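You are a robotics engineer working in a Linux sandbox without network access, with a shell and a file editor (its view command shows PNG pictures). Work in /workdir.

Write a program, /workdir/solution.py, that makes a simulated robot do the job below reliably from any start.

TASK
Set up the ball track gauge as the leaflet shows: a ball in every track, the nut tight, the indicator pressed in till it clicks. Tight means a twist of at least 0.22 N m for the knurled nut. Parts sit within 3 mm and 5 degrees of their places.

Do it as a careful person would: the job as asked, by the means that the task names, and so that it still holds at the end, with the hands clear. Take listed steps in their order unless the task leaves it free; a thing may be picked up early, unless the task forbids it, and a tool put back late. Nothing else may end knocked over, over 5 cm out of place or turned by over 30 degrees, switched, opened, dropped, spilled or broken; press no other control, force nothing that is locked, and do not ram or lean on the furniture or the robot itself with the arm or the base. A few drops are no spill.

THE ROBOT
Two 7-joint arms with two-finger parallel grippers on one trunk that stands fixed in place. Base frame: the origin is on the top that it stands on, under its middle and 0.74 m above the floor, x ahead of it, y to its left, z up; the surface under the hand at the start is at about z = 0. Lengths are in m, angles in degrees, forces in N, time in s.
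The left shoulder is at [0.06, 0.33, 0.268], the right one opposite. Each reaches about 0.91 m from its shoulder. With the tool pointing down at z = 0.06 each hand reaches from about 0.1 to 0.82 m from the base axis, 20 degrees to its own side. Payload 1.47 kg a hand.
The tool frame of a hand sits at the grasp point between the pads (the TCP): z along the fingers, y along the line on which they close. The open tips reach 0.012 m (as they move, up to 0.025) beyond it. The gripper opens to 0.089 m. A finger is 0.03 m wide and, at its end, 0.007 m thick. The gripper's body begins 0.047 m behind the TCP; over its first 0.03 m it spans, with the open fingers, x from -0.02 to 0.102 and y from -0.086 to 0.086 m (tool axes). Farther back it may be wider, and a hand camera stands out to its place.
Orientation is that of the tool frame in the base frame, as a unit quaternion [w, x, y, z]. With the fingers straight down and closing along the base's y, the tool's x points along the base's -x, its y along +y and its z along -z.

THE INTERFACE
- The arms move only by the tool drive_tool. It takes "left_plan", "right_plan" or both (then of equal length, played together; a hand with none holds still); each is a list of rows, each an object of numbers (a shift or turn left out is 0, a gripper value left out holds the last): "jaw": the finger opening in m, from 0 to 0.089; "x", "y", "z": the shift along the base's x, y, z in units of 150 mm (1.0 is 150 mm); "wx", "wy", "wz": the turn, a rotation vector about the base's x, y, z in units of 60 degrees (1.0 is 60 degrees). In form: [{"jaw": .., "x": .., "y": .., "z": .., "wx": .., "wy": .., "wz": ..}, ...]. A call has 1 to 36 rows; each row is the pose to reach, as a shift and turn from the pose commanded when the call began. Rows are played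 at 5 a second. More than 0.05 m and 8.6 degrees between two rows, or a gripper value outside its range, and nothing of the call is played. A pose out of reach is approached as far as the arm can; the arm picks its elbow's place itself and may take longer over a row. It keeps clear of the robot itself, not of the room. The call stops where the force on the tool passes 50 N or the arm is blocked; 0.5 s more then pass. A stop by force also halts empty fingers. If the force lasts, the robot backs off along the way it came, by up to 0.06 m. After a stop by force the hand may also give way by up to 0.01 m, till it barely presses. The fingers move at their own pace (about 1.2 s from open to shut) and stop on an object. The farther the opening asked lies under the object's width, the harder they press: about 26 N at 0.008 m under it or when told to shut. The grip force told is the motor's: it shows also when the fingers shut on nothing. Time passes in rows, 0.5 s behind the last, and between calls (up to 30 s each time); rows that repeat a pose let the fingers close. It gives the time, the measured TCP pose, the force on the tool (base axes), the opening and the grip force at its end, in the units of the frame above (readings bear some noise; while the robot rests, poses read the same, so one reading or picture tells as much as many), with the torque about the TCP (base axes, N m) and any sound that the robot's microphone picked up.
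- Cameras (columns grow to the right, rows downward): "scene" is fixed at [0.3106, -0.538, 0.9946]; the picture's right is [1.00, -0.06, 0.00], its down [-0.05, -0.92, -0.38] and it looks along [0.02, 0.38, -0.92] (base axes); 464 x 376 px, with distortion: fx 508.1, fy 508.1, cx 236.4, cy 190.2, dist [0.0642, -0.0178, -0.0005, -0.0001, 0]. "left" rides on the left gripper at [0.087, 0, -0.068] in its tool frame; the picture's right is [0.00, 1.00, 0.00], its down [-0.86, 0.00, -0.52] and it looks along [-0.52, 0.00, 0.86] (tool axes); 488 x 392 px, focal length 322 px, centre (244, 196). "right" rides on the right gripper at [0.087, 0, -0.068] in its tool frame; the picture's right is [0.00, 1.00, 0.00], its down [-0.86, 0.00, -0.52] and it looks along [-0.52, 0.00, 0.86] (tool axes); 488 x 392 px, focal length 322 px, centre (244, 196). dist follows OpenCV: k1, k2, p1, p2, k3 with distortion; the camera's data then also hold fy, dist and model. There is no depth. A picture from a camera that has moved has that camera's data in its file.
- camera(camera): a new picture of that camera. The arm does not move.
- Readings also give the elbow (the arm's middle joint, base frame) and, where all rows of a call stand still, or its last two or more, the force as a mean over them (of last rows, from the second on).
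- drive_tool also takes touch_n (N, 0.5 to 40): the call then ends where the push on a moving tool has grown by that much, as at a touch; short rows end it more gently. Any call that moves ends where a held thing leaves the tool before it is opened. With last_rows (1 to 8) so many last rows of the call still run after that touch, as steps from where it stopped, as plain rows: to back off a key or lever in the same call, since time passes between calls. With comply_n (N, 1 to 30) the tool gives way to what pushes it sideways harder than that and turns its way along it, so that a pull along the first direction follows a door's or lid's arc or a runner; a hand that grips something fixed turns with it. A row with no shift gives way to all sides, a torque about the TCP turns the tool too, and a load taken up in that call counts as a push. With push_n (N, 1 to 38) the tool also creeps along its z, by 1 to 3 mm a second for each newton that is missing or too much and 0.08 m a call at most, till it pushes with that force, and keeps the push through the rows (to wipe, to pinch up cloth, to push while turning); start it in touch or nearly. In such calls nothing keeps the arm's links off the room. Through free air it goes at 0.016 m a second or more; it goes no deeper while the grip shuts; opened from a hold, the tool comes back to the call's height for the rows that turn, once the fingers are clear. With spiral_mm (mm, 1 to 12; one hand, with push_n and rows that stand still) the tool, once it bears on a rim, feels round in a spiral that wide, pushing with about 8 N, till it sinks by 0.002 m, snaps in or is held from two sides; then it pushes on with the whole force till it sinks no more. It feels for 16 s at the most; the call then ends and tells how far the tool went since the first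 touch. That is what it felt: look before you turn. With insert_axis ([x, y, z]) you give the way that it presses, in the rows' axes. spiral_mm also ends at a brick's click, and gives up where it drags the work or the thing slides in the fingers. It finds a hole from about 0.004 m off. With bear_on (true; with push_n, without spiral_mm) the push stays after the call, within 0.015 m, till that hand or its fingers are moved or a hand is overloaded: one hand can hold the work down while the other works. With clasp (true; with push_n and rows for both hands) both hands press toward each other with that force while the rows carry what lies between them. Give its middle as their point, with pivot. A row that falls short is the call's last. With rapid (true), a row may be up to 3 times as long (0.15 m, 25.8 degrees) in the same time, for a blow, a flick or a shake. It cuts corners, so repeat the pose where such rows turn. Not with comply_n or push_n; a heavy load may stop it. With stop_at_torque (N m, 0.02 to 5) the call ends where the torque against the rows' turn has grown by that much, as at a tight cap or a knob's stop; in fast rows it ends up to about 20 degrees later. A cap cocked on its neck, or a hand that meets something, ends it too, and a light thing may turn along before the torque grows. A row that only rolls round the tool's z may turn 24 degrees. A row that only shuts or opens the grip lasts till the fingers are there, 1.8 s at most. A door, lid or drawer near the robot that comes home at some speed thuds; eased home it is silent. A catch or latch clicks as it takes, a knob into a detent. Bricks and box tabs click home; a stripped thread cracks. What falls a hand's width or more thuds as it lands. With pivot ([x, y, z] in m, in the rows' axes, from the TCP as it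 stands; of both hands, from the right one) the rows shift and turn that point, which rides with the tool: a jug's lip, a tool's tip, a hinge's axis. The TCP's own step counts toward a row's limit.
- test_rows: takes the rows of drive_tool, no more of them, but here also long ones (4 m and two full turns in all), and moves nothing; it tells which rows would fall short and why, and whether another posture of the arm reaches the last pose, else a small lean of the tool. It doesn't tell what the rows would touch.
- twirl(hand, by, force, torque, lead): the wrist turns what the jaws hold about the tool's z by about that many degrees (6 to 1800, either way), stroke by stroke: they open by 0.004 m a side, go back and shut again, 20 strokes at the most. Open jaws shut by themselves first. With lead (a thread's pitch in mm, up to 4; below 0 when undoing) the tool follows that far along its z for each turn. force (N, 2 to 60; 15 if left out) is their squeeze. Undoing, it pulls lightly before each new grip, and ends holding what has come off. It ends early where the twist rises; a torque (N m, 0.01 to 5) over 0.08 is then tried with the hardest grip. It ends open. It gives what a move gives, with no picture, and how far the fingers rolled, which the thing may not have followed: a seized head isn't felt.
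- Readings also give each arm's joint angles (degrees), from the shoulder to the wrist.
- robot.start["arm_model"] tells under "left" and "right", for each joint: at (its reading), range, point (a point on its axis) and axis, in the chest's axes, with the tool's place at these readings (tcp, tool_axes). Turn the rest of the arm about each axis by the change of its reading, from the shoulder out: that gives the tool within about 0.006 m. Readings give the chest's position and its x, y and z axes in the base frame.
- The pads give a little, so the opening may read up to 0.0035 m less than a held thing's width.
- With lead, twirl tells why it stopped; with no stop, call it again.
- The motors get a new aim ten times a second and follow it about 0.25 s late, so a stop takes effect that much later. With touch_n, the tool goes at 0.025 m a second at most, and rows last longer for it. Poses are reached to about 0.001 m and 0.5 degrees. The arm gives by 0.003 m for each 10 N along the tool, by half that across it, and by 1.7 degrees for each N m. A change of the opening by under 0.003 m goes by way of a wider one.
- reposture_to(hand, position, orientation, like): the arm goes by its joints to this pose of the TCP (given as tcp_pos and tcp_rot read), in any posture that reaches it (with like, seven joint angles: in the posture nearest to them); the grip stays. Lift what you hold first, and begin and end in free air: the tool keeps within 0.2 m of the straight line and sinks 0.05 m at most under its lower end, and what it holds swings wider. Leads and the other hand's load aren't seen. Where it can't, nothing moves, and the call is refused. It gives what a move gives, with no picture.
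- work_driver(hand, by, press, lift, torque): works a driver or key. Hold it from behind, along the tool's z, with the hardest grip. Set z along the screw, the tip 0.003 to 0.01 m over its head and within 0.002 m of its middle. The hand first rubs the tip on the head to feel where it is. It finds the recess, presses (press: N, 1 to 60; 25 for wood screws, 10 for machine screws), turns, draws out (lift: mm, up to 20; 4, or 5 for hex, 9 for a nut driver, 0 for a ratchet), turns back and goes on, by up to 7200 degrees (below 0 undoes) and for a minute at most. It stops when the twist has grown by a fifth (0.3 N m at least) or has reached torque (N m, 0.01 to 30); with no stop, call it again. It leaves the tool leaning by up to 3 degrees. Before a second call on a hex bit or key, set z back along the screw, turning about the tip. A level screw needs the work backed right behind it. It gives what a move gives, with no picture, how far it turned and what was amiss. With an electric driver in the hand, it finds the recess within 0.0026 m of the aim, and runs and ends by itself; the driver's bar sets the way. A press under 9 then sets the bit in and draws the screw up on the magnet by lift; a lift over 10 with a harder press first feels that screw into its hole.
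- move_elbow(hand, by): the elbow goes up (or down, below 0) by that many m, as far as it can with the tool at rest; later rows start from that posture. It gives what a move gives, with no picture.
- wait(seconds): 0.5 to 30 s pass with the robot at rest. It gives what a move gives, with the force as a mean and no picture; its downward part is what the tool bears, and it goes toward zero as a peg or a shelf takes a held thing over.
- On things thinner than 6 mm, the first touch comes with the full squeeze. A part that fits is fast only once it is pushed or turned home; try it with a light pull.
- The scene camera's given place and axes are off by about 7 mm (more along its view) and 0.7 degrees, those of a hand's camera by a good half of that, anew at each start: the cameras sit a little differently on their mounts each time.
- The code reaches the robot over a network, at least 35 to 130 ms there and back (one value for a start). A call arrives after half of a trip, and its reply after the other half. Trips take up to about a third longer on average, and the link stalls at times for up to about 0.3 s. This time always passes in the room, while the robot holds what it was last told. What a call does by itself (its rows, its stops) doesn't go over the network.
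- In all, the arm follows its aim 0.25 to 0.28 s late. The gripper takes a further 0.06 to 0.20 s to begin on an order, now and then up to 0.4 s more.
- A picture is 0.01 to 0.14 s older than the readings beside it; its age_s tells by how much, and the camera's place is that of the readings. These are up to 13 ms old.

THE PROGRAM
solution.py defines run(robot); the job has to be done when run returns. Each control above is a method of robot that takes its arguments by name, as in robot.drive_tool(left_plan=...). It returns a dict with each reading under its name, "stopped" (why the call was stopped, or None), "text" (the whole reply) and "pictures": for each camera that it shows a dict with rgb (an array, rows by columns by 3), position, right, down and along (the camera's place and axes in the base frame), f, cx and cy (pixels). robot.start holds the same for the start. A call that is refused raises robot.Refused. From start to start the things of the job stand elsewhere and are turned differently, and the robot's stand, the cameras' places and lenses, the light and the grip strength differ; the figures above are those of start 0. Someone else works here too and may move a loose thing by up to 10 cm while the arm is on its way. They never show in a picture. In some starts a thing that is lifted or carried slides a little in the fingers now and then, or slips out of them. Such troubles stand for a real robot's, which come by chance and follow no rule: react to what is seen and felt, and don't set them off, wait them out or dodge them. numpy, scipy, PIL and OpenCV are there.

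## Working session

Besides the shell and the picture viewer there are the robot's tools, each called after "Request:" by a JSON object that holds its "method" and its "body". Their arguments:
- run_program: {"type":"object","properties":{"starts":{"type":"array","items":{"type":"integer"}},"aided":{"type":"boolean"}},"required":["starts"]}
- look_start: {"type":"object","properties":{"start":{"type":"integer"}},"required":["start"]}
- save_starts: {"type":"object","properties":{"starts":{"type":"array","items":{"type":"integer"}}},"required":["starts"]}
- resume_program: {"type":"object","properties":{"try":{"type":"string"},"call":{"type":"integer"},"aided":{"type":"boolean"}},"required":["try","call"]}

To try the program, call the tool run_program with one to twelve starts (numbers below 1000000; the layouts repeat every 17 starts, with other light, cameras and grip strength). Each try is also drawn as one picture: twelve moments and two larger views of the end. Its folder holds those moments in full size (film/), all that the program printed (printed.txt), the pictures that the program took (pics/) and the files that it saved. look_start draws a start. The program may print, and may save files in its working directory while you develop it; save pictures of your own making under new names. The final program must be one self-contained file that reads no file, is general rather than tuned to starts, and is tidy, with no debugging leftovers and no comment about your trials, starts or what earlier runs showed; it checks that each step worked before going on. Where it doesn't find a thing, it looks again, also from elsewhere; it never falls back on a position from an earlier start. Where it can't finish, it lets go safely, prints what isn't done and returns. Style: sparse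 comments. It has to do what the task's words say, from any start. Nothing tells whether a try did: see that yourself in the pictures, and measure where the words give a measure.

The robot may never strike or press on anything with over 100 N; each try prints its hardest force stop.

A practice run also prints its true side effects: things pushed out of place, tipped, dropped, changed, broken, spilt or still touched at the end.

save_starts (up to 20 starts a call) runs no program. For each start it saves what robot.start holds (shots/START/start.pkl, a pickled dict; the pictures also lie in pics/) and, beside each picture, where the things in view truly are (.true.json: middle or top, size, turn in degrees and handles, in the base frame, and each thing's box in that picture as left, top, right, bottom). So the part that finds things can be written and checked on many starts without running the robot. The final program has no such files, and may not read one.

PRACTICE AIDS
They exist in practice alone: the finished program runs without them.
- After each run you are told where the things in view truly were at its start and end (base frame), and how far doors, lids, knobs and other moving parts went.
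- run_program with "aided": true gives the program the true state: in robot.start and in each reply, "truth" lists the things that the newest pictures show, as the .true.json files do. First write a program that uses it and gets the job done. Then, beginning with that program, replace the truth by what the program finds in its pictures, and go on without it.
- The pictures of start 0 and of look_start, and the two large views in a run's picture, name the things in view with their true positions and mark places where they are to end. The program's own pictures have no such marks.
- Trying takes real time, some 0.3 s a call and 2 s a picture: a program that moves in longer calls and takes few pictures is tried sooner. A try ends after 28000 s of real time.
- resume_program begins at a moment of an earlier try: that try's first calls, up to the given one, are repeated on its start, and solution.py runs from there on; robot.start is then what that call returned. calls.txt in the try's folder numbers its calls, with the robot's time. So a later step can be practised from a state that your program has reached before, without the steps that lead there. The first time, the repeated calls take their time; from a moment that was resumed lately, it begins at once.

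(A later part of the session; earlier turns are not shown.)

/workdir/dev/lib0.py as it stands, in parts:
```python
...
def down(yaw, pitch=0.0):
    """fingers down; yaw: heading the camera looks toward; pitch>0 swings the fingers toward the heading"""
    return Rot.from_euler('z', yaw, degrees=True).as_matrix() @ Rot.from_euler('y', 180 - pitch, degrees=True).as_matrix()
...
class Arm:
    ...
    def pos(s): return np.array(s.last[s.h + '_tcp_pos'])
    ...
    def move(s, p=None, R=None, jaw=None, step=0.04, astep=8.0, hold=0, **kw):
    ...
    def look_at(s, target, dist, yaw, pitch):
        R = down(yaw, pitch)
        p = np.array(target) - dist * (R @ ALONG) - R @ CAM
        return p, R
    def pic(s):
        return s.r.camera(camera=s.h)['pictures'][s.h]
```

```bash
cd /workdir; ls runs/002_start0 runs/002_start0/pics; cat runs/002_start0/calls.txt; cat > dev/mont.py <<'EOF'
import sys, cv2, numpy as np
# usage: mont.py out scale cols rot files...
out, sc, cols, rot = sys.argv[1], float(sys.argv[2]), int(sys.argv[3]), int(sys.argv[4])
ims=[]
for f in sys.argv[5:]:
    im=cv2.imread(f)
    if rot: im=cv2.rotate(im,cv2.ROTATE_180)
    im=cv2.resize(im,(int(488*sc),int(392*sc)),interpolation=cv2.INTER_CUBIC if sc>1 else cv2.INTER_AREA)
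    cv2.putText(im,'/'.join(f.split('/')[-3::2]),(3,14),0,0.45,(0,255,0),1)
    ims.append(im)
while len(ims)%cols: ims.append(np.zeros_like(ims[0]))
cv2.imwrite(out,np.vstack([np.hstack(ims[i:i+cols]) for i in range(0,len(ims),cols)]))
EOF
f=($(ls runs/002_start0/pics/*right.png)); echo ${f[@]}; python3 dev/mont.py view/a.png 2 1 1 ${f[@]: -9:1}; python3 dev/mont.py view/b.png 1.6 2 1 ${f[@]: -8:4};  python3 dev/mont.py view/c.png 1.6 2 1 ${f[@]: -4:4}
```

```text
runs/002_start0:
calls.txt
film
film.png
pics
printed.txt
solution.py

runs/002_start0/pics:
000_left.json
000_left.png
000_right.json
000_right.png
000_scene.json
000_scene.png
005_right.json
005_right.png
007_right.json
007_right.png
010_right.json
010_right.png
012_right.json
012_right.png
014_right.json
014_right.png
017_right.json
017_right.png
019_right.json
019_right.png
021_right.json
021_right.png
023_right.json
023_right.png
1 3.0 s drive_tool
2 5.4 s drive_tool
3 7.3 s drive_tool
4 7.5 s camera
5 9.5 s drive_tool
6 9.6 s camera
7 10.9 s drive_tool
8 11.0 s camera
9 12.3 s drive_tool
10 12.4 s camera
11 13.7 s drive_tool
12 13.8 s camera
13 16.2 s drive_tool
14 16.4 s camera
15 17.6 s drive_tool
16 17.7 s camera
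17 19.0 s drive_tool
18 19.1 s camera
19 20.4 s drive_tool
20 20.5 s camera
runs/002_start0/pics/000_right.png runs/002_start0/pics/005_right.png runs/002_start0/pics/007_right.png runs/002_start0/pics/010_right.png runs/002_start0/pics/012_right.png runs/002_start0/pics/014_right.png runs/002_start0/pics/017_right.png runs/002_start0/pics/019_right.png runs/002_start0/pics/021_right.png runs/002_start0/pics/023_right.png
```

View /workdir/view/a.png

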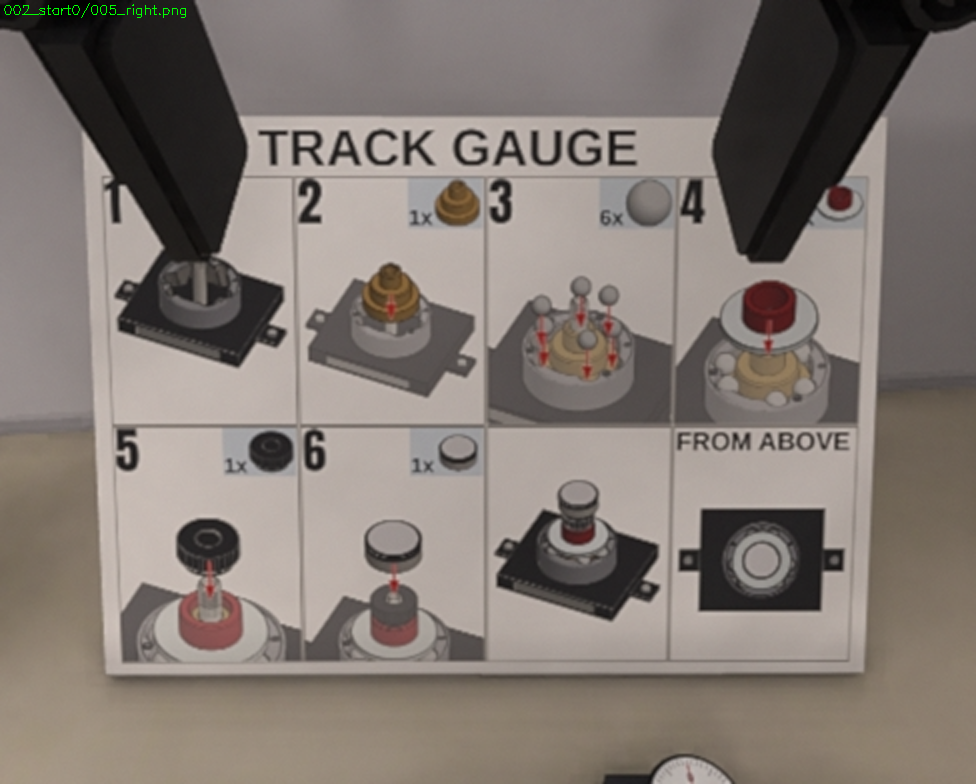

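View /workdir/view/b.png

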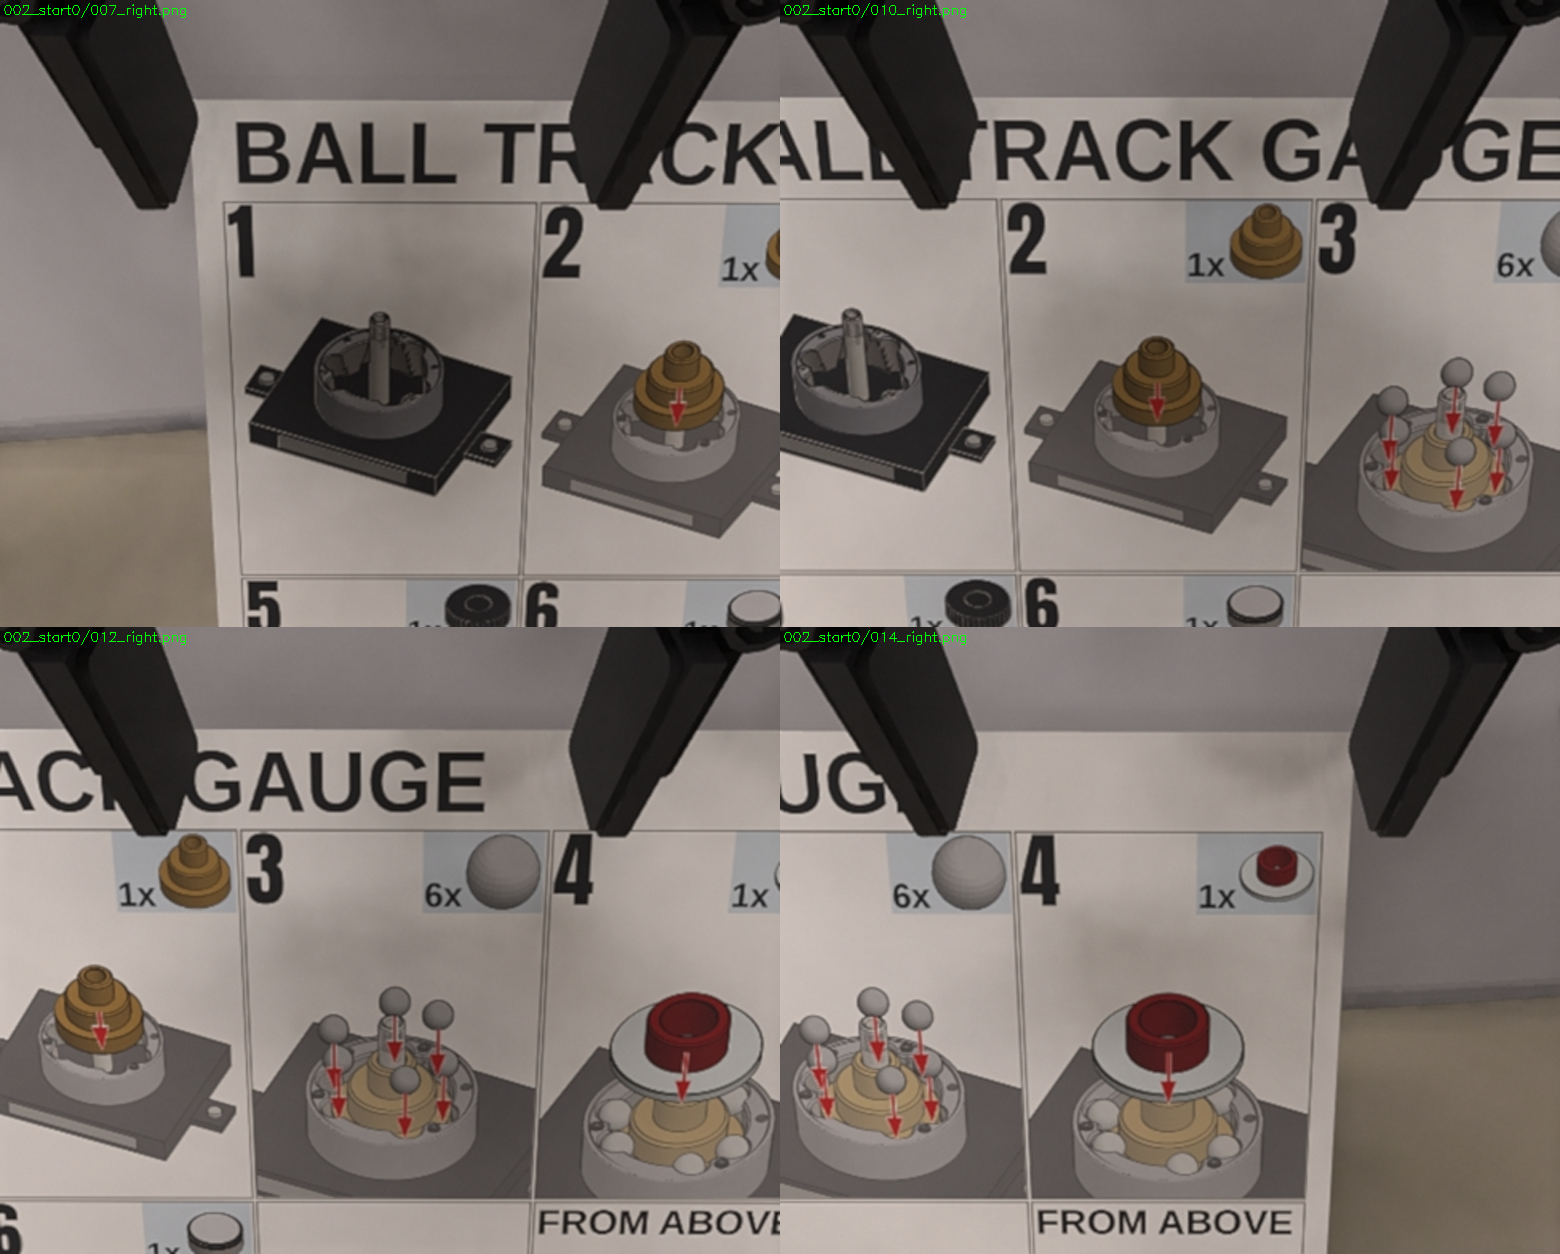

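View /workdir/view/c.png

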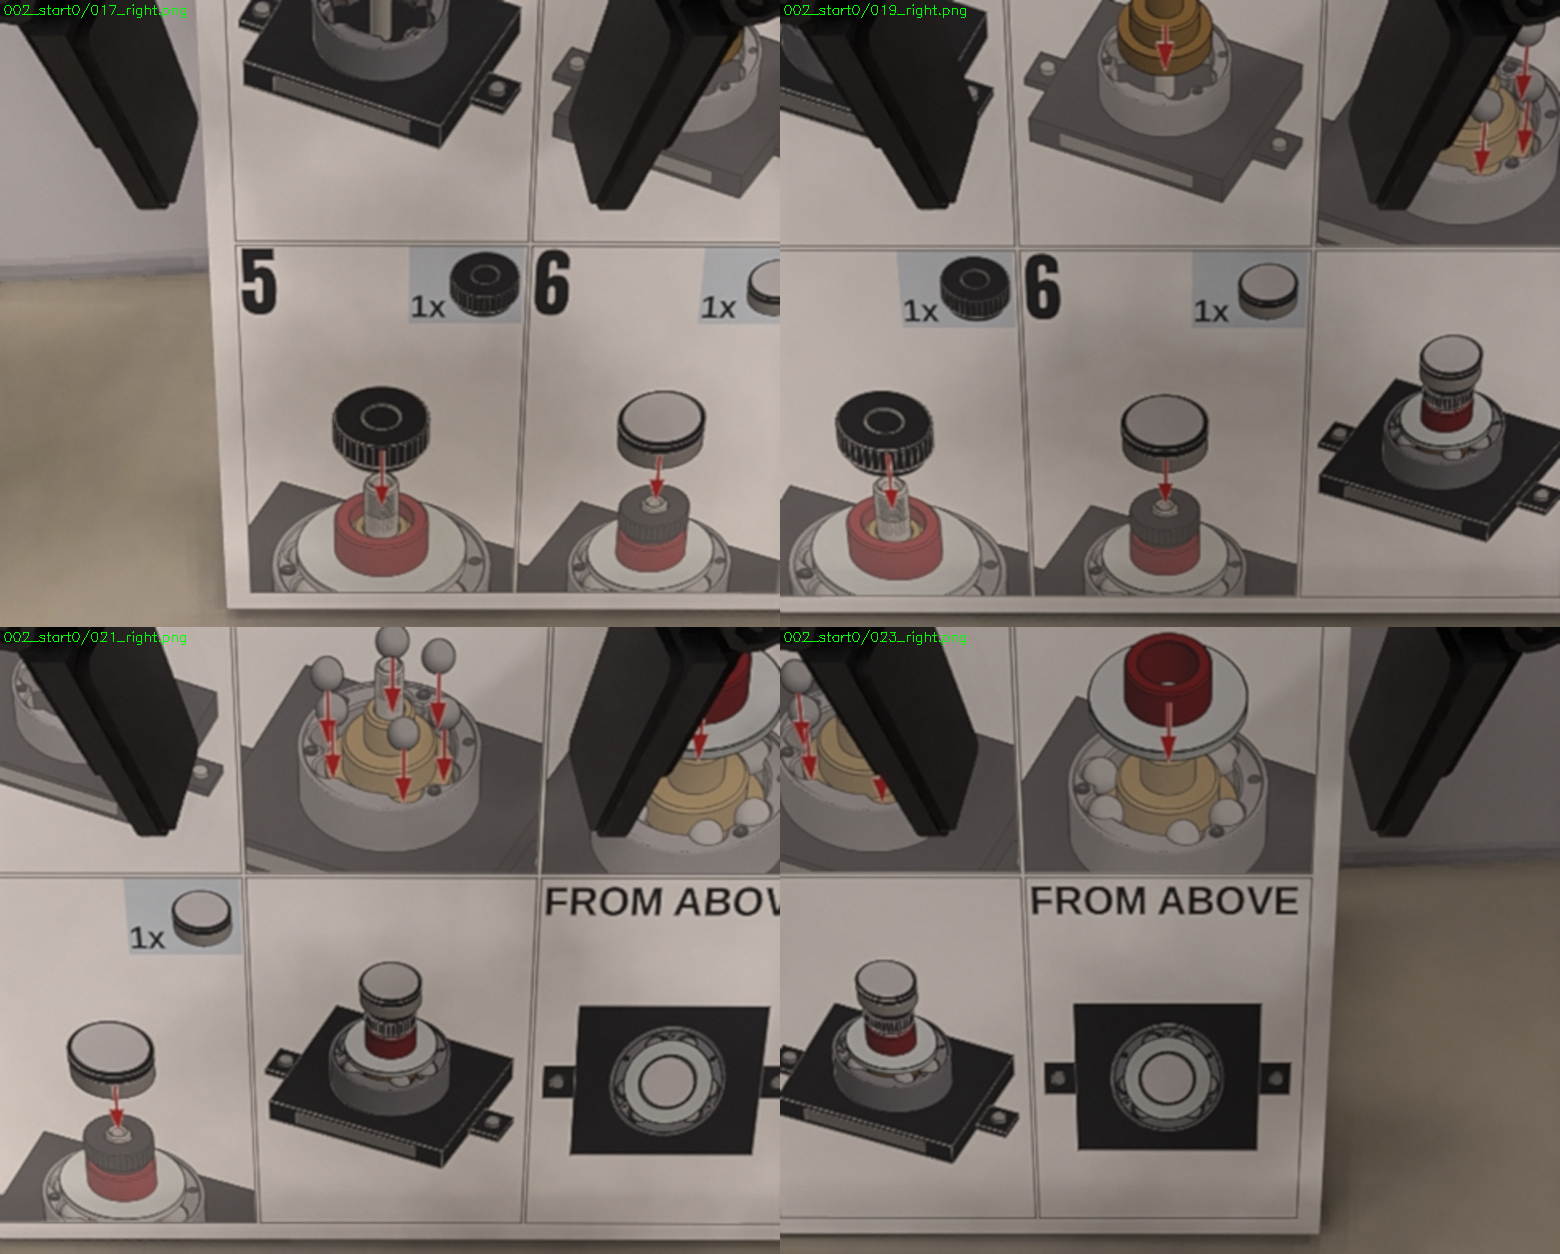

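```bash
cd /workdir; cat > dev/e2.py <<'EOF'
def run(robot):
    L = Arm(robot, 'left'); Rr = Arm(robot, 'right')
    L.move([0.25, 0.35, 0.35])
    G = np.array([0.32, -0.135, 0.05])
    Rr.move([0.3, -0.25, 0.33])
    def shot(name, t, d, yaw, pitch):
        p, R = Rr.look_at(t, d, yaw, pitch)
        Rr.move(p, R, hold=2); print(name, np.round(p, 4), Rr.pos(), Rr.last['right_joint angles']); Rr.pic()
    shot('top', G, 0.30, 0, -31)
    shot('top', G, 0.17, 0, -31)
    shot('v', G, 0.17, 0, 0)
    shot('v', G, 0.17, 60, 0)
    shot('v', G, 0.17, 60, 25)
    shot('v', G, 0.17, -50, 0)
    I = [0.452, -0.18, 0.04]
    shot('ind', I, 0.16, 0, 0)
    shot('ind', I, 0.16, 50, 0)
    shot('ind', I, 0.17, 90, 35)
    B = [0.419, -0.364, 0.025]
    shot('balls', B, 0.17, 60, 25)
    shot('balls', B, 0.17, 0, 0)
    shot('balls', B, 0.2, 0, -31)
    Rr.move([0.3, -0.2, 0.2], down(60))
    C = [0.213, -0.023, 0.03]
    shot('cone', C, 0.17, 90, 0)
    shot('cone', C, 0.17, 90, 30)
    shot('cone', C, 0.17, 90, -31)
    V = [0.221, 0.121, 0.01]
    Rr.move([0.22, 0, 0.15], down(90))
    shot('cover', V, 0.15, 90, 0)
    shot('cover', V, 0.17, 90, 15)
    N = [0.077, -0.04, 0.01]
    Rr.move([0.2, -0.04, 0.15], down(120))
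    shot('nut', N, 0.17, 150, 0)
EOF
cat dev/lib0.py dev/e2.py > solution.py
```

```text
(no output)
```

Request:
{"method": "run_program", "body": {"starts": [0]}}

```text
start 0: the program ran to its end; ended at 53 s after 41 calls; force stops 0; side effects: none; picture: runs/003_start0/film.png
truly, at the start (base frame, m): gauge cone middle [0.213, -0.023, 0.023], turned -111.0 degrees; steel ball middle [0.373, -0.365, 0.025], turned -115.0 degrees; steel ball middle [0.411, -0.383, 0.025], turned -115.0 degrees; steel ball middle [0.449, -0.401, 0.025], turned -115.0 degrees; steel ball middle [0.39, -0.327, 0.025], turned -115.0 degrees; steel ball middle [0.428, -0.345, 0.025], turned -115.0 degrees; steel ball middle [0.466, -0.362, 0.025], turned -115.0 degrees; ball cover middle [0.221, 0.121, 0.011], turned -133.0 degrees; knurled nut middle [0.077, -0.04, 0.008], turned -146.0 degrees; round indicator middle [0.452, -0.18, 0.031], turned -50.0 degrees; leaflet middle [0.534, 0.002, 0.133], turned -50.0 degrees; indicator stand middle [0.452, -0.18, 0.013], turned -50.0 degrees; ball stand middle [0.419, -0.364, 0.01], turned -25.0 degrees
truly, at the end (base frame, m): gauge cone middle [0.213, -0.023, 0.023], turned -111.0 degrees; steel ball middle [0.373, -0.365, 0.025], turned -115.0 degrees; steel ball middle [0.411, -0.383, 0.025], turned -115.0 degrees; steel ball middle [0.449, -0.401, 0.025], turned -115.0 degrees; steel ball middle [0.39, -0.327, 0.025], turned -115.0 degrees; steel ball middle [0.428, -0.345, 0.025], turned -115.0 degrees; steel ball middle [0.466, -0.362, 0.025], turned -115.0 degrees; ball cover middle [0.221, 0.121, 0.011], turned -133.0 degrees; knurled nut middle [0.077, -0.04, 0.008], turned -146.0 degrees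; round indicator middle [0.452, -0.18, 0.031], turned -50.0 degrees; indicator stand middle [0.452, -0.18, 0.013], turned -50.0 degrees
top [ 0.3589 -0.135   0.2469] [ 0.3606 -0.1343  0.2462] [-81.9, -54.1, 77.1, 107.4, 44.3, 120.0, 164.4]
top [ 0.3592 -0.135   0.1169] [ 0.3599 -0.135   0.1196] [-82.7, -61.4, 89.1, 118.4, 54.2, 107.1, 161.1]
v [ 0.3191 -0.135   0.1275] [ 0.3197 -0.135   0.1269] [-43.5, -72.6, 71.1, 148.1, 64.8, 84.9, 166.7]
v [ 0.3196 -0.1357  0.1275] [ 0.3181 -0.1346  0.1269] [-39.0, -62.5, 70.2, 149.3, 59.4, 76.0, 110.8]
v [ 0.3032 -0.1641  0.1199] [ 0.3024 -0.1645  0.1183] [1.5, -45.7, 35.9, 174.2, 65.0, 39.9, 103.0]
v [ 0.3194 -0.1343  0.1275] [ 0.3133 -0.1449  0.1239] [-33.9, -81.5, 69.1, 159.0, 74.4, 81.1, 175.4]
ind [ 0.4563 -0.18    0.109 ] [ 0.45   -0.1896  0.1051] [-75.1, -53.5, 83.8, 137.8, 71.1, 70.2, 107.4]
ind [ 0.4548 -0.1767  0.109 ] [ 0.4491 -0.1868  0.1059] [-82.3, -45.7, 89.4, 130.6, 59.1, 72.6, 64.1]
ind [ 0.452  -0.2252  0.103 ] [ 0.4459 -0.2354  0.0988] [-116.4, -27.6, 107.4, 130.4, 61.0, 80.0, 1.6]
balls [ 0.4022 -0.3931  0.0949] [ 0.3952 -0.4081  0.0906] [-116.2, -27.3, 85.3, 143.0, 57.9, 71.5, 7.4]
balls [ 0.4181 -0.364   0.1025] [ 0.4118 -0.3747  0.0982] [-95.4, -53.2, 78.4, 145.5, 66.8, 73.6, 79.3]
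balls [ 0.4581 -0.364   0.1219] [ 0.4527 -0.3751  0.1189] [-125.9, -54.5, 98.6, 109.1, 44.8, 99.3, 96.9]
cone [ 0.213  -0.0239  0.1075] [ 0.2071 -0.0372  0.1045] [-26.5, -67.3, 75.2, 146.3, 69.0, 89.1, 56.6]
cone [ 0.213  -0.0625  0.0967] [ 0.2068 -0.0736  0.095 ] [2.3, -37.0, 45.1, 170.2, 79.8, 56.6, 31.8]
cone [0.213  0.0162 0.0969] [0.2061 0.005  0.0946] [-48.3, -40.4, 107.4, 118.7, 30.2, 82.9, 93.1]
cover [0.221  0.1305 0.0704] [0.2164 0.1227 0.0712] [-55.2, -32.7, 117.9, 121.3, 49.6, 55.9, 82.8]
cover [0.221  0.1001 0.0847] [0.2143 0.0921 0.0839] [-45.7, -15.8, 111.1, 138.4, 57.7, 37.2, 68.8]
nut [ 0.0777 -0.0404  0.0875] [ 0.0731 -0.0541  0.0838] [20.9, -34.2, 64.5, 156.2, 43.6, 59.5, 39.5]
```

```bash
cd /workdir; f=($(ls runs/003_start0/pics/*right.png)); echo ${#f[@]}; python3 dev/mont.py view/a.png 1.3 3 1 ${f[@]:1:6}; python3 dev/mont.py view/b.png 1.3 3 1 ${f[@]:7:6};  python3 dev/mont.py view/c.png 1.3 3 1 ${f[@]:13:6}
```

```text
19
```

View /workdir/view/a.png

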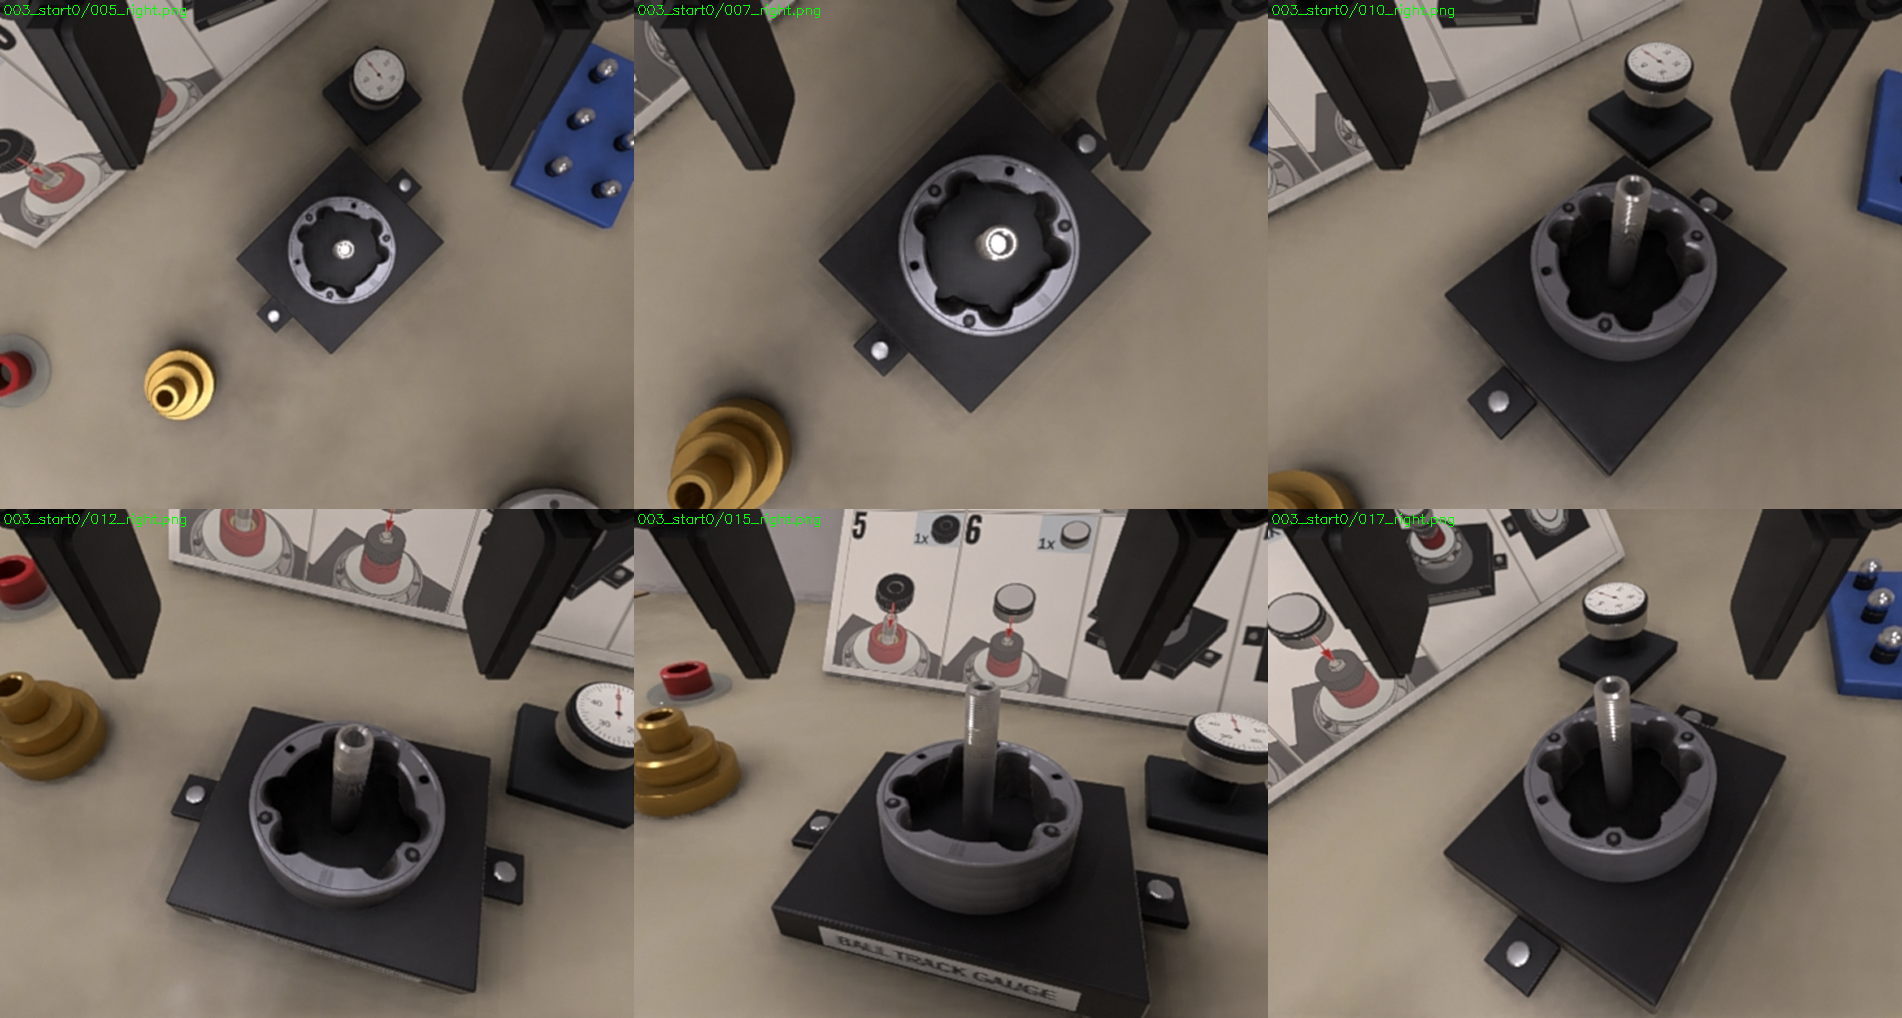

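View /workdir/view/b.png

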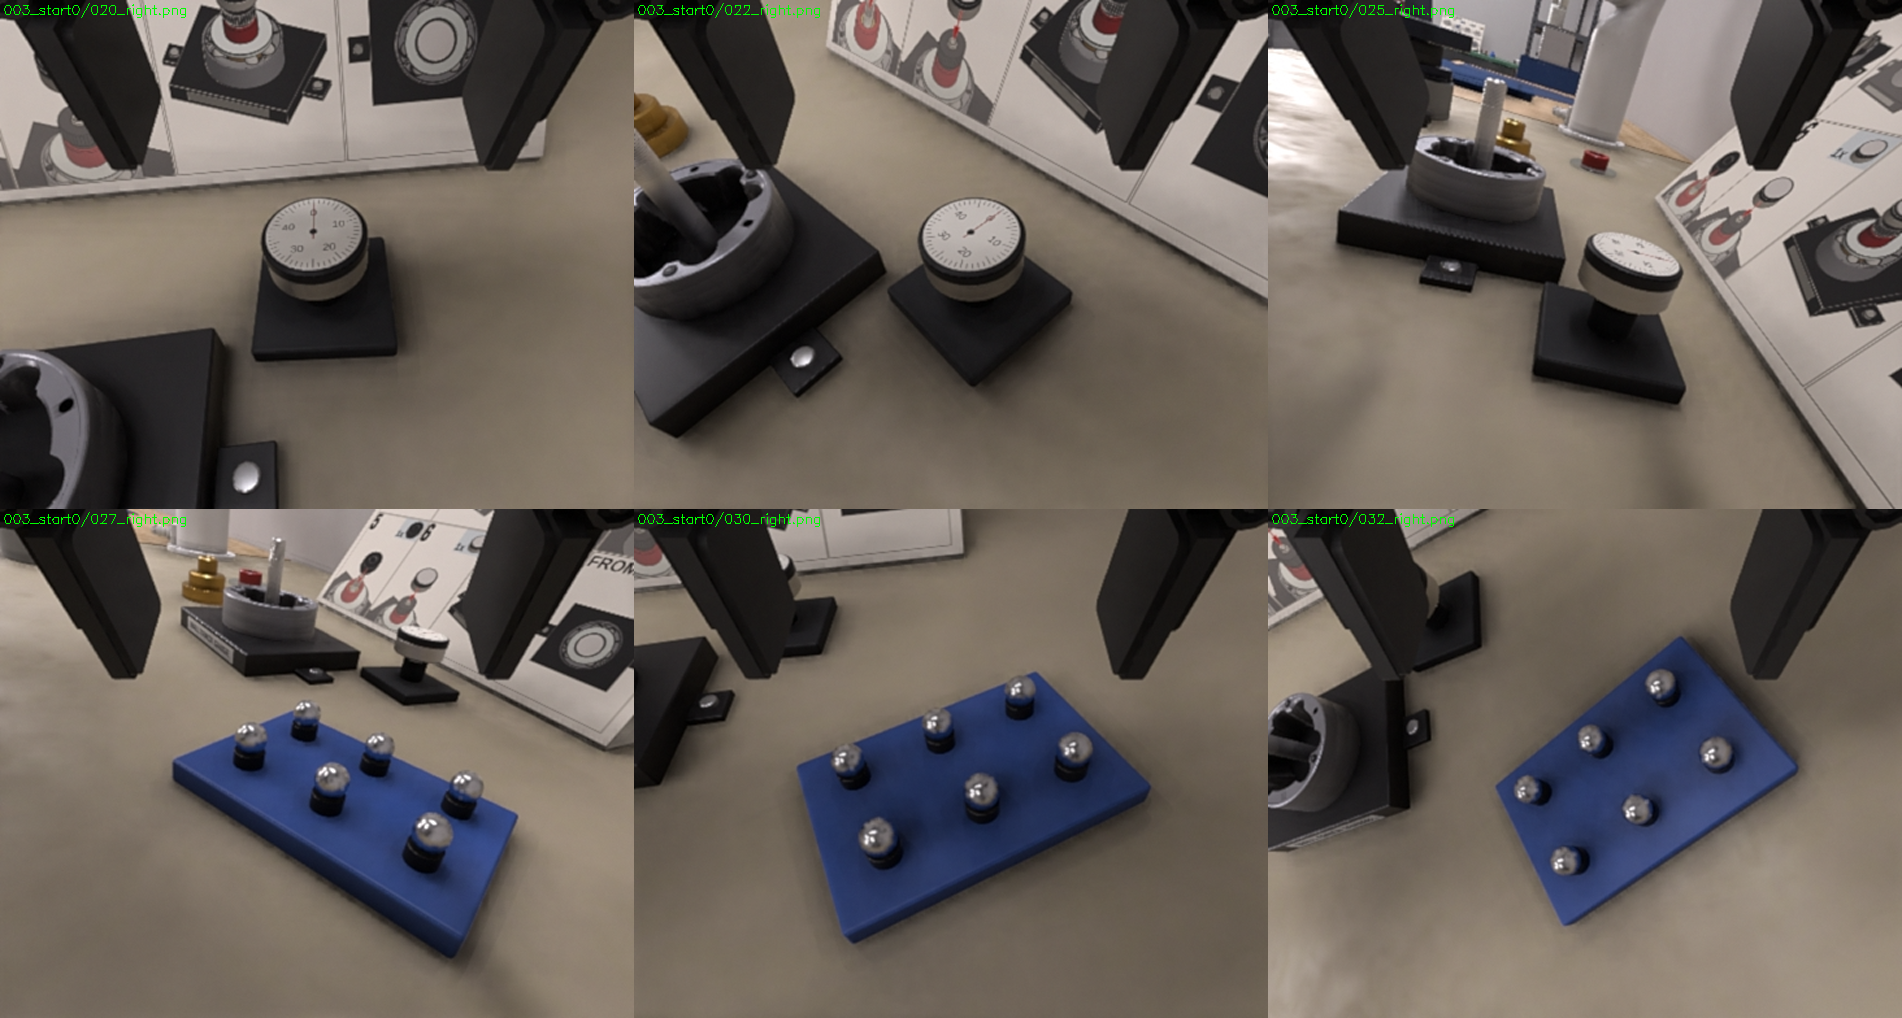

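View /workdir/view/c.png

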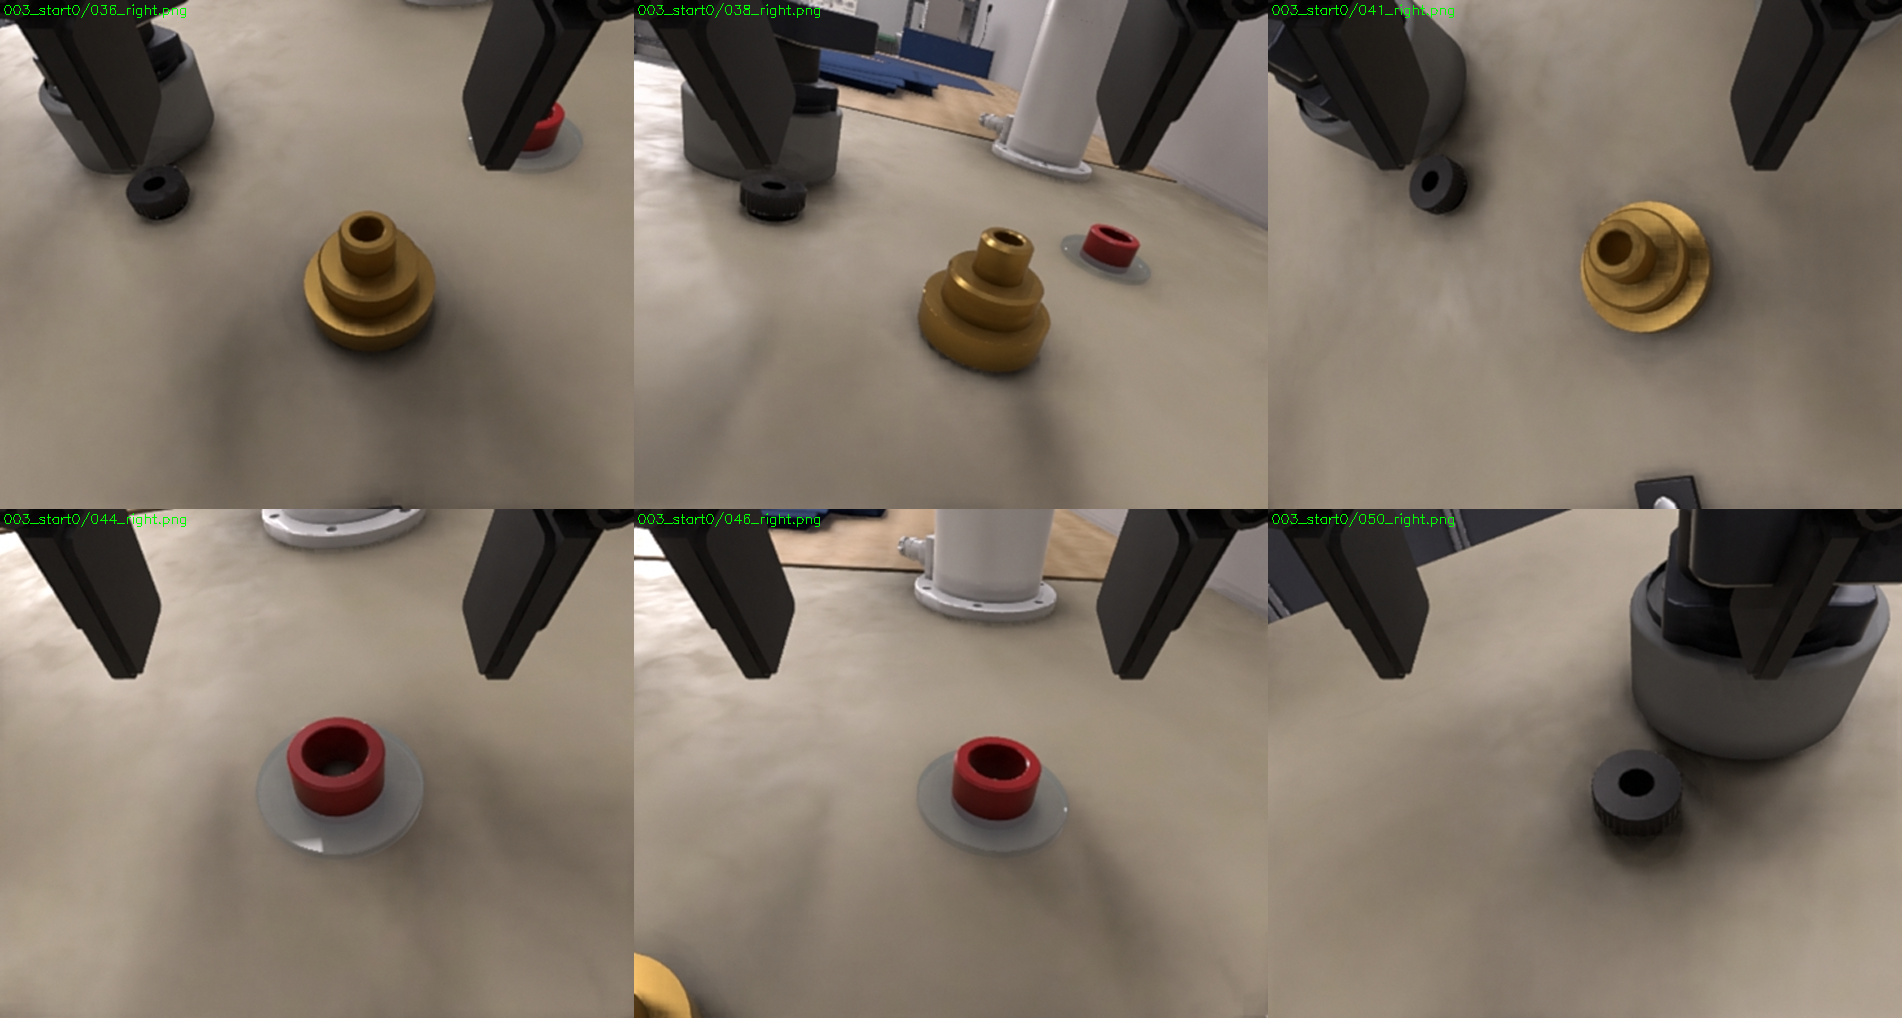

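```bash
cd /workdir; cat > dev/ba.py <<'EOF'
import sys, glob, json, cv2, numpy as np
from scipy.spatial.transform import Rotation as Rot
from scipy.optimize import least_squares
def load(f):
    d=json.load(open(f[:-4]+'.json')); im=cv2.imread(f)
    R=np.array([d['right'],d['down'],d['along']]).T
    u,_,vt=np.linalg.svd(R)
    return dict(im=im,R=u@vt,p=np.array(d['position']),f=d['f'],c=np.array([d['cx'],d['cy']]),name=f)
def corr(v,x):
    return v['R']@Rot.from_rotvec(x[3:6]).as_matrix(), v['p']+v['R']@x[:3]
def rays(v,x,uv):
    R,p=corr(v,x); f=v['f']*(1+(x[6] if len(x)>6 else 0))
    n=(uv-v['c']+(x[8:10] if len(x)>8 else 0))/f
    if len(x)>7: n=n*(1+x[7]*(n**2).sum(1,keepdims=True))
    d=np.c_[n,np.ones(len(uv))]@R.T
    return p,d/np.linalg.norm(d,axis=1,keepdims=True)
if __name__=='__main__':
    fs=[f for a in sys.argv[1:] for f in sorted(glob.glob(a))]
    V=[load(f) for f in fs]
    sift=cv2.SIFT_create(contrastThreshold=0.02, enable_precise_upscale=True)
    for v in V:
        m=np.full(v['im'].shape[:2],255,np.uint8); m[255:,:140]=0; m[255:,350:]=0
        k,d=sift.detectAndCompute(cv2.cvtColor(v['im'],6),m); v['k']=np.array([q.pt for q in k]); v['d']=d; v['s']=np.array([q.size for q in k])
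    bf=cv2.BFMatcher(); P=[]
    def epi(x,a,b,ua,ub):
        pa,da=rays(a,x,ua); pb,db=rays(b,x,ub); t=pb-pa; t/=np.linalg.norm(t)
        na=np.cross(t,da); nb=np.cross(t,db)
        return (na*db).sum(1)/np.sqrt((na**2).sum(1)+(nb**2).sum(1))*321
    for i,a in enumerate(V):
        for b in V[:i]:
            if np.linalg.norm(a['p']-b['p'])<0.04: continue
            M=[(m.queryIdx,m.trainIdx) for m,n in bf.knnMatch(a['d'],b['d'],2) if m.distance<0.65*n.distance]
            if len(M)<6: continue
            M=np.array(M); ua,ub=a['k'][M[:,0]],b['k'][M[:,1]]
            ok=(abs(epi(np.zeros(6),a,b,ua,ub))<8)&(a['s'][M[:,0]]<8)&(b['s'][M[:,1]]<8)
            if ok.sum()>=6: P.append((a,b,ua[ok],ub[ok]))
    print(len(P),sum(len(p[2]) for p in P))
    for n in (6,7,8,10):
        fun=lambda x: np.concatenate([epi(x,*p) for p in P])
        r=least_squares(fun,np.zeros(n),loss='cauchy',f_scale=0.3,x_scale=[.001]*3+[.003]*3+[.003,.01,1,1][:n-6])
        e=fun(r.x); print(n,'t mm',np.round(r.x[:3]*1e3,2),'r deg',np.round(np.degrees(r.x[3:6]),3),np.round(r.x[6:],4),'med',np.median(abs(e)),'cost',r.cost)
        if n==6: print([round(float(np.median(epi(r.x,*p))),2) for p in P])
EOF
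python3 dev/ba.py 'runs/002_start0/pics/*right.png' 'runs/003_start0/pics/*right.png'; cat runs/003_start0/pics/007_right.json
```

```text
72 3159
6 t mm [-1.7  -0.69 -5.46] r deg [ 0.056  0.146 -0.134] [] med 0.19499729826191098 cost 117.642107581161
[0.1, 0.13, -0.25, -0.12, -0.17, -0.01, 0.18, -0.13, 0.12, 0.12, -0.14, 0.09, -0.35, 6.21, -0.04, 0.47, 0.26, -0.32, -0.15, 0.04, 0.27, -0.25, 0.13, -0.42, -0.16, 0.06, -0.19, 0.06, 0.01, 0.13, -0.05, 0.18, -0.45, -0.07, 0.22, 0.18, -0.1, 0.05, -0.04, 0.01, 0.03, 0.12, -0.04, -0.03, -0.16, -0.1, 0.14, -0.03, -0.07, -0.15, -0.08, 0.06, 0.07, -0.08, 0.01, -0.14, 0.15, -0.05, -0.19, -0.02, -0.22, 0.02, -0.23, -0.03, -0.9, -0.11, 0.12, 0.12, 0.0, -0.17, 0.03, -0.23]
7 t mm [-1.7  -0.68 -5.54] r deg [ 0.055  0.146 -0.134] [0.0003] med 0.1944412302208935 cost 117.62885790423789
8 t mm [-1.69 -0.68 -5.58] r deg [ 0.056  0.146 -0.134] [ 0.0002 -0.0008] med 0.193622925771331 cost 117.5795651730141
10 t mm [-1.69 -0.75 -5.66] r deg [ 0.143  0.09  -0.137] [-0.     -0.0015  0.394   0.5988] med 0.18967092763520496 cost 116.89039961759869
{"position": [0.3207, -0.1363, 0.2226], "right": [0.0005, 1.0, 0.0023], "down": [1.0, -0.0005, 0.0008], "along": [0.0008, 0.0023, -1.0], "f": 321.6, "cx": 244.0, "cy": 196.0, "age_s": 0.048}
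```

```bash
cd /workdir; cat > dev/geo.py <<'EOF'
import glob, json, cv2, numpy as np
from scipy.spatial.transform import Rotation as Rot
from scipy.optimize import least_squares
from scipy.ndimage import map_coordinates
CAL0=np.array([-1.69e-3,-0.75e-3,-5.6e-3,*np.radians([0.128,0.075,-0.137])])
class V:
    def __init__(s,f,cal=CAL0):
        d=json.load(open(f[:-4]+'.json')); s.im=cv2.imread(f)
        R=np.array([d['right'],d['down'],d['along']]).T
        u,_,vt=np.linalg.svd(R); R=u@vt
        s.R=R@Rot.from_rotvec(cal[3:]).as_matrix(); s.p=np.array(d['position'])+R@cal[:3]
        s.f=d['f']; s.c=np.array([d['cx'],d['cy']])-0.5; s.name=f
    def proj(s,P):
        q=(np.atleast_2d(P)-s.p)@s.R
        return q[:,:2]/q[:,2:]*s.f+s.c
    def ray(s,uv):
        return s.R@np.r_[(np.array(uv)-s.c)/s.f,1]
    def on(s,uv,z):
        d=s.ray(uv); return s.p+d*(z-s.p[2])/d[2]
    def ortho(s,c,z,half,res,yaw=0):
        g=np.arange(-half,half,res)+res/2; X,Y=np.meshgrid(g,-g); a=np.radians(yaw)
        P=np.c_[c[0]+X.ravel()*np.cos(a)-Y.ravel()*np.sin(a),c[1]+X.ravel()*np.sin(a)+Y.ravel()*np.cos(a),np.full(X.size,z)]
        uv=s.proj(P).astype(np.float32).reshape(*X.shape,2)
        return cv2.remap(s.im,uv[...,0],uv[...,1],cv2.INTER_CUBIC)
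    def side(s,c,halfw,z0,z1,res):
        d=np.array(c[:2])-s.p[:2]; d/=np.linalg.norm(d); t=np.array([d[1],-d[0]])
        X,Z=np.meshgrid(np.arange(-halfw,halfw,res)+res/2,np.arange(z1,z0,-res)-res/2)
        P=np.c_[c[0]+X.ravel()*t[0],c[1]+X.ravel()*t[1],Z.ravel()]
        uv=s.proj(P).astype(np.float32).reshape(*X.shape,2)
        return cv2.remap(s.im,uv[...,0],uv[...,1],cv2.INTER_CUBIC)
def tri(obs):
    A=0;b=0
    for v,uv in obs:
        d=v.ray(uv); d/=np.linalg.norm(d); M=np.eye(3)-np.outer(d,d); A=A+M; b=b+M@v.p
    P=np.linalg.solve(A,b); return P,[np.round(v.proj(P)[0]-uv,1).tolist() for v,uv in obs]
def circ(c,r,z,n=90):
    a=np.linspace(0,2*np.pi,n,endpoint=False); return np.c_[c[0]+r*np.cos(a),c[1]+r*np.sin(a),np.full(n,z)]
def crop(v,c,half,pts=(),size=500,gamma=0.7):
    uv=v.proj(c)[0]; h=half*v.f/np.linalg.norm(c-v.p); k=size/(2*h)
    M=np.array([[-k,0,size/2+k*uv[0]],[0,-k,size/2+k*uv[1]]])
    im=cv2.warpAffine((255*(v.im/255.)**gamma).astype(np.uint8),M,(size,size),flags=cv2.INTER_CUBIC)
    for P in pts:
        for q in v.proj(P)@M[:,:2].T+M[:,2]: cv2.circle(im,(int(q[0]*16),int(q[1]*16)),14,(0,255,0),-1,cv2.LINE_AA,4)
    return im
def grid(ims,cols):
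    ims=list(ims)
    while len(ims)%cols: ims.append(np.zeros_like(ims[0]))
    return np.vstack([np.hstack(ims[i:i+cols]) for i in range(0,len(ims),cols)])
EOF
cat > dev/m1.py <<'EOF'
from geo import *
Vs=[V(f) for f in sorted(glob.glob('../runs/003_start0/pics/*right.png'))[1:]]
def uv(k,x,y):
    x-= (k%3)*634; y-=((k%6)//3)*509
    return Vs[k],np.array([487-((x+.5)*488/634-.5),391-((y+.5)*392/509-.5)])
print('post',tri([uv(0,344,249),uv(1,999,243),uv(2,1633,186),uv(3,354,739),uv(4,983,687),uv(5,1611,686)]))
print('c1',tri([uv(0,237,259),uv(1,819,260),uv(2,1445,295),uv(3,252,708),uv(5,1444,852)]))
print('c2',tri([uv(0,331,354),uv(1,970,412),uv(2,1610,473),uv(3,167,903),uv(4,772,908)]))
print('c3',tri([uv(0,444,242),uv(1,1151,233),uv(2,1787,268),uv(3,475,990),uv(5,1785,757)]))
print('c4',tri([uv(0,351,147),uv(1,1000,82),uv(3,490,758),uv(4,1123,787)]))
print('h1',tri([uv(0,297,261),uv(1,914,265),uv(2,1546,271),uv(3,290,749),uv(4,921,756),uv(5,1542,800)]))
print('h2',tri([uv(0,353,205),uv(1,1009,171),uv(3,423,779),uv(4,1057,776)]))
print('b1',tri([uv(0,329,295),uv(1,968,320),uv(2,1604,324),uv(3,265,818),uv(4,892,803),uv(5,1613,838)]))
print('s1',tri([uv(0,273,316),uv(1,879,350),uv(2,1498,401),uv(3,195,794),uv(4,820,824),uv(5,1518,953)]))
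print('ind',tri([uv(6,313,231),uv(7,970,232),uv(0,378,75),uv(2,1659,61)]))
print('cone',tri([uv(12,366,229),uv(13,1007,239),uv(14,1612,247),uv(0,164,398)]))
print('cover',tri([uv(15,335,750),uv(16,997,762),uv(13,1114,234)]))
print('nut',tri([uv(17,1636,782),uv(12,153,183),uv(13,773,186),uv(14,1430,180)]))
print('ball',tri([uv(9,432,831),uv(10,1075,749),uv(11,1717,753)]))
EOF
cd dev; python3 m1.py
```

```text
post (array([ 0.32348883, -0.15419539,  0.08759242]), [[-0.5, -0.1], [-0.9, 0.0], [0.4, -0.7], [-0.3, 1.2], [-0.2, -0.1], [0.9, -0.3]])
c1 (array([ 0.31614518, -0.0710285 ,  0.01682596]), [[0.5, 0.0], [-0.6, -0.5], [-0.0, 0.4], [-0.2, 0.1], [-0.2, -0.2]])
c2 (array([ 0.23970278, -0.14768279,  0.01708021]), [[0.1, 0.3], [-0.7, -0.1], [0.0, -0.9], [0.2, 0.8], [-0.2, -0.1]])
c3 (array([ 0.33042023, -0.23838512,  0.01736262]), [[0.3, 0.3], [-0.3, 0.0], [0.4, -0.2], [0.6, -1.2], [-0.1, 0.8]])
c4 (array([ 0.4059535 , -0.16240913,  0.0190054 ]), [[1.0, -0.3], [-0.9, 0.3], [-0.0, -0.5], [-0.7, 0.2]])
h1 (array([ 0.31468497, -0.12130075,  0.04348329]), [[0.2, -0.4], [-0.2, -0.2], [0.4, 0.2], [-0.1, 0.1], [-0.4, -0.4], [-0.1, 0.4]])
h2 (array([ 0.35657788, -0.16308872,  0.0437754 ]), [[0.0, -0.3], [-0.0, 0.4], [-0.3, 0.1], [0.3, -0.2]])
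b1 (array([ 0.29026137, -0.14544877,  0.0440855 ]), [[-0.1, 0.5], [-0.6, -0.6], [0.0, -0.5], [0.3, 0.6], [-0.5, 0.1], [0.3, -0.3]])
s1 (array([ 0.26870796, -0.09967491,  0.00714438]), [[0.0, 0.2], [-0.3, 0.0], [0.1, -0.4], [-0.1, -0.1], [-0.1, 0.4], [0.2, -0.4]])
ind (array([ 0.45185687, -0.18123357,  0.04775255]), [[0.2, -0.4], [-0.3, 0.3], [-0.3, -0.0], [0.3, 0.0]])
cone (array([ 0.21272141, -0.02329817,  0.04549903]), [[0.3, -0.0], [-0.3, 0.4], [-1.4, -0.1], [-0.3, -0.5]])
cover (array([0.22134224, 0.11969917, 0.02089795]), [[0.4, -0.3], [-0.0, 1.0], [-0.2, -0.5]])
nut (array([ 0.07605954, -0.04047807,  0.01527975]), [[-1.0, 0.6], [-0.2, -0.4], [-0.2, 0.2], [0.2, -0.7]])
ball (array([ 0.44874171, -0.40256443,  0.02644924]), [[-0.3, -0.4], [-0.7, 0.1], [1.0, -0.2]])
```

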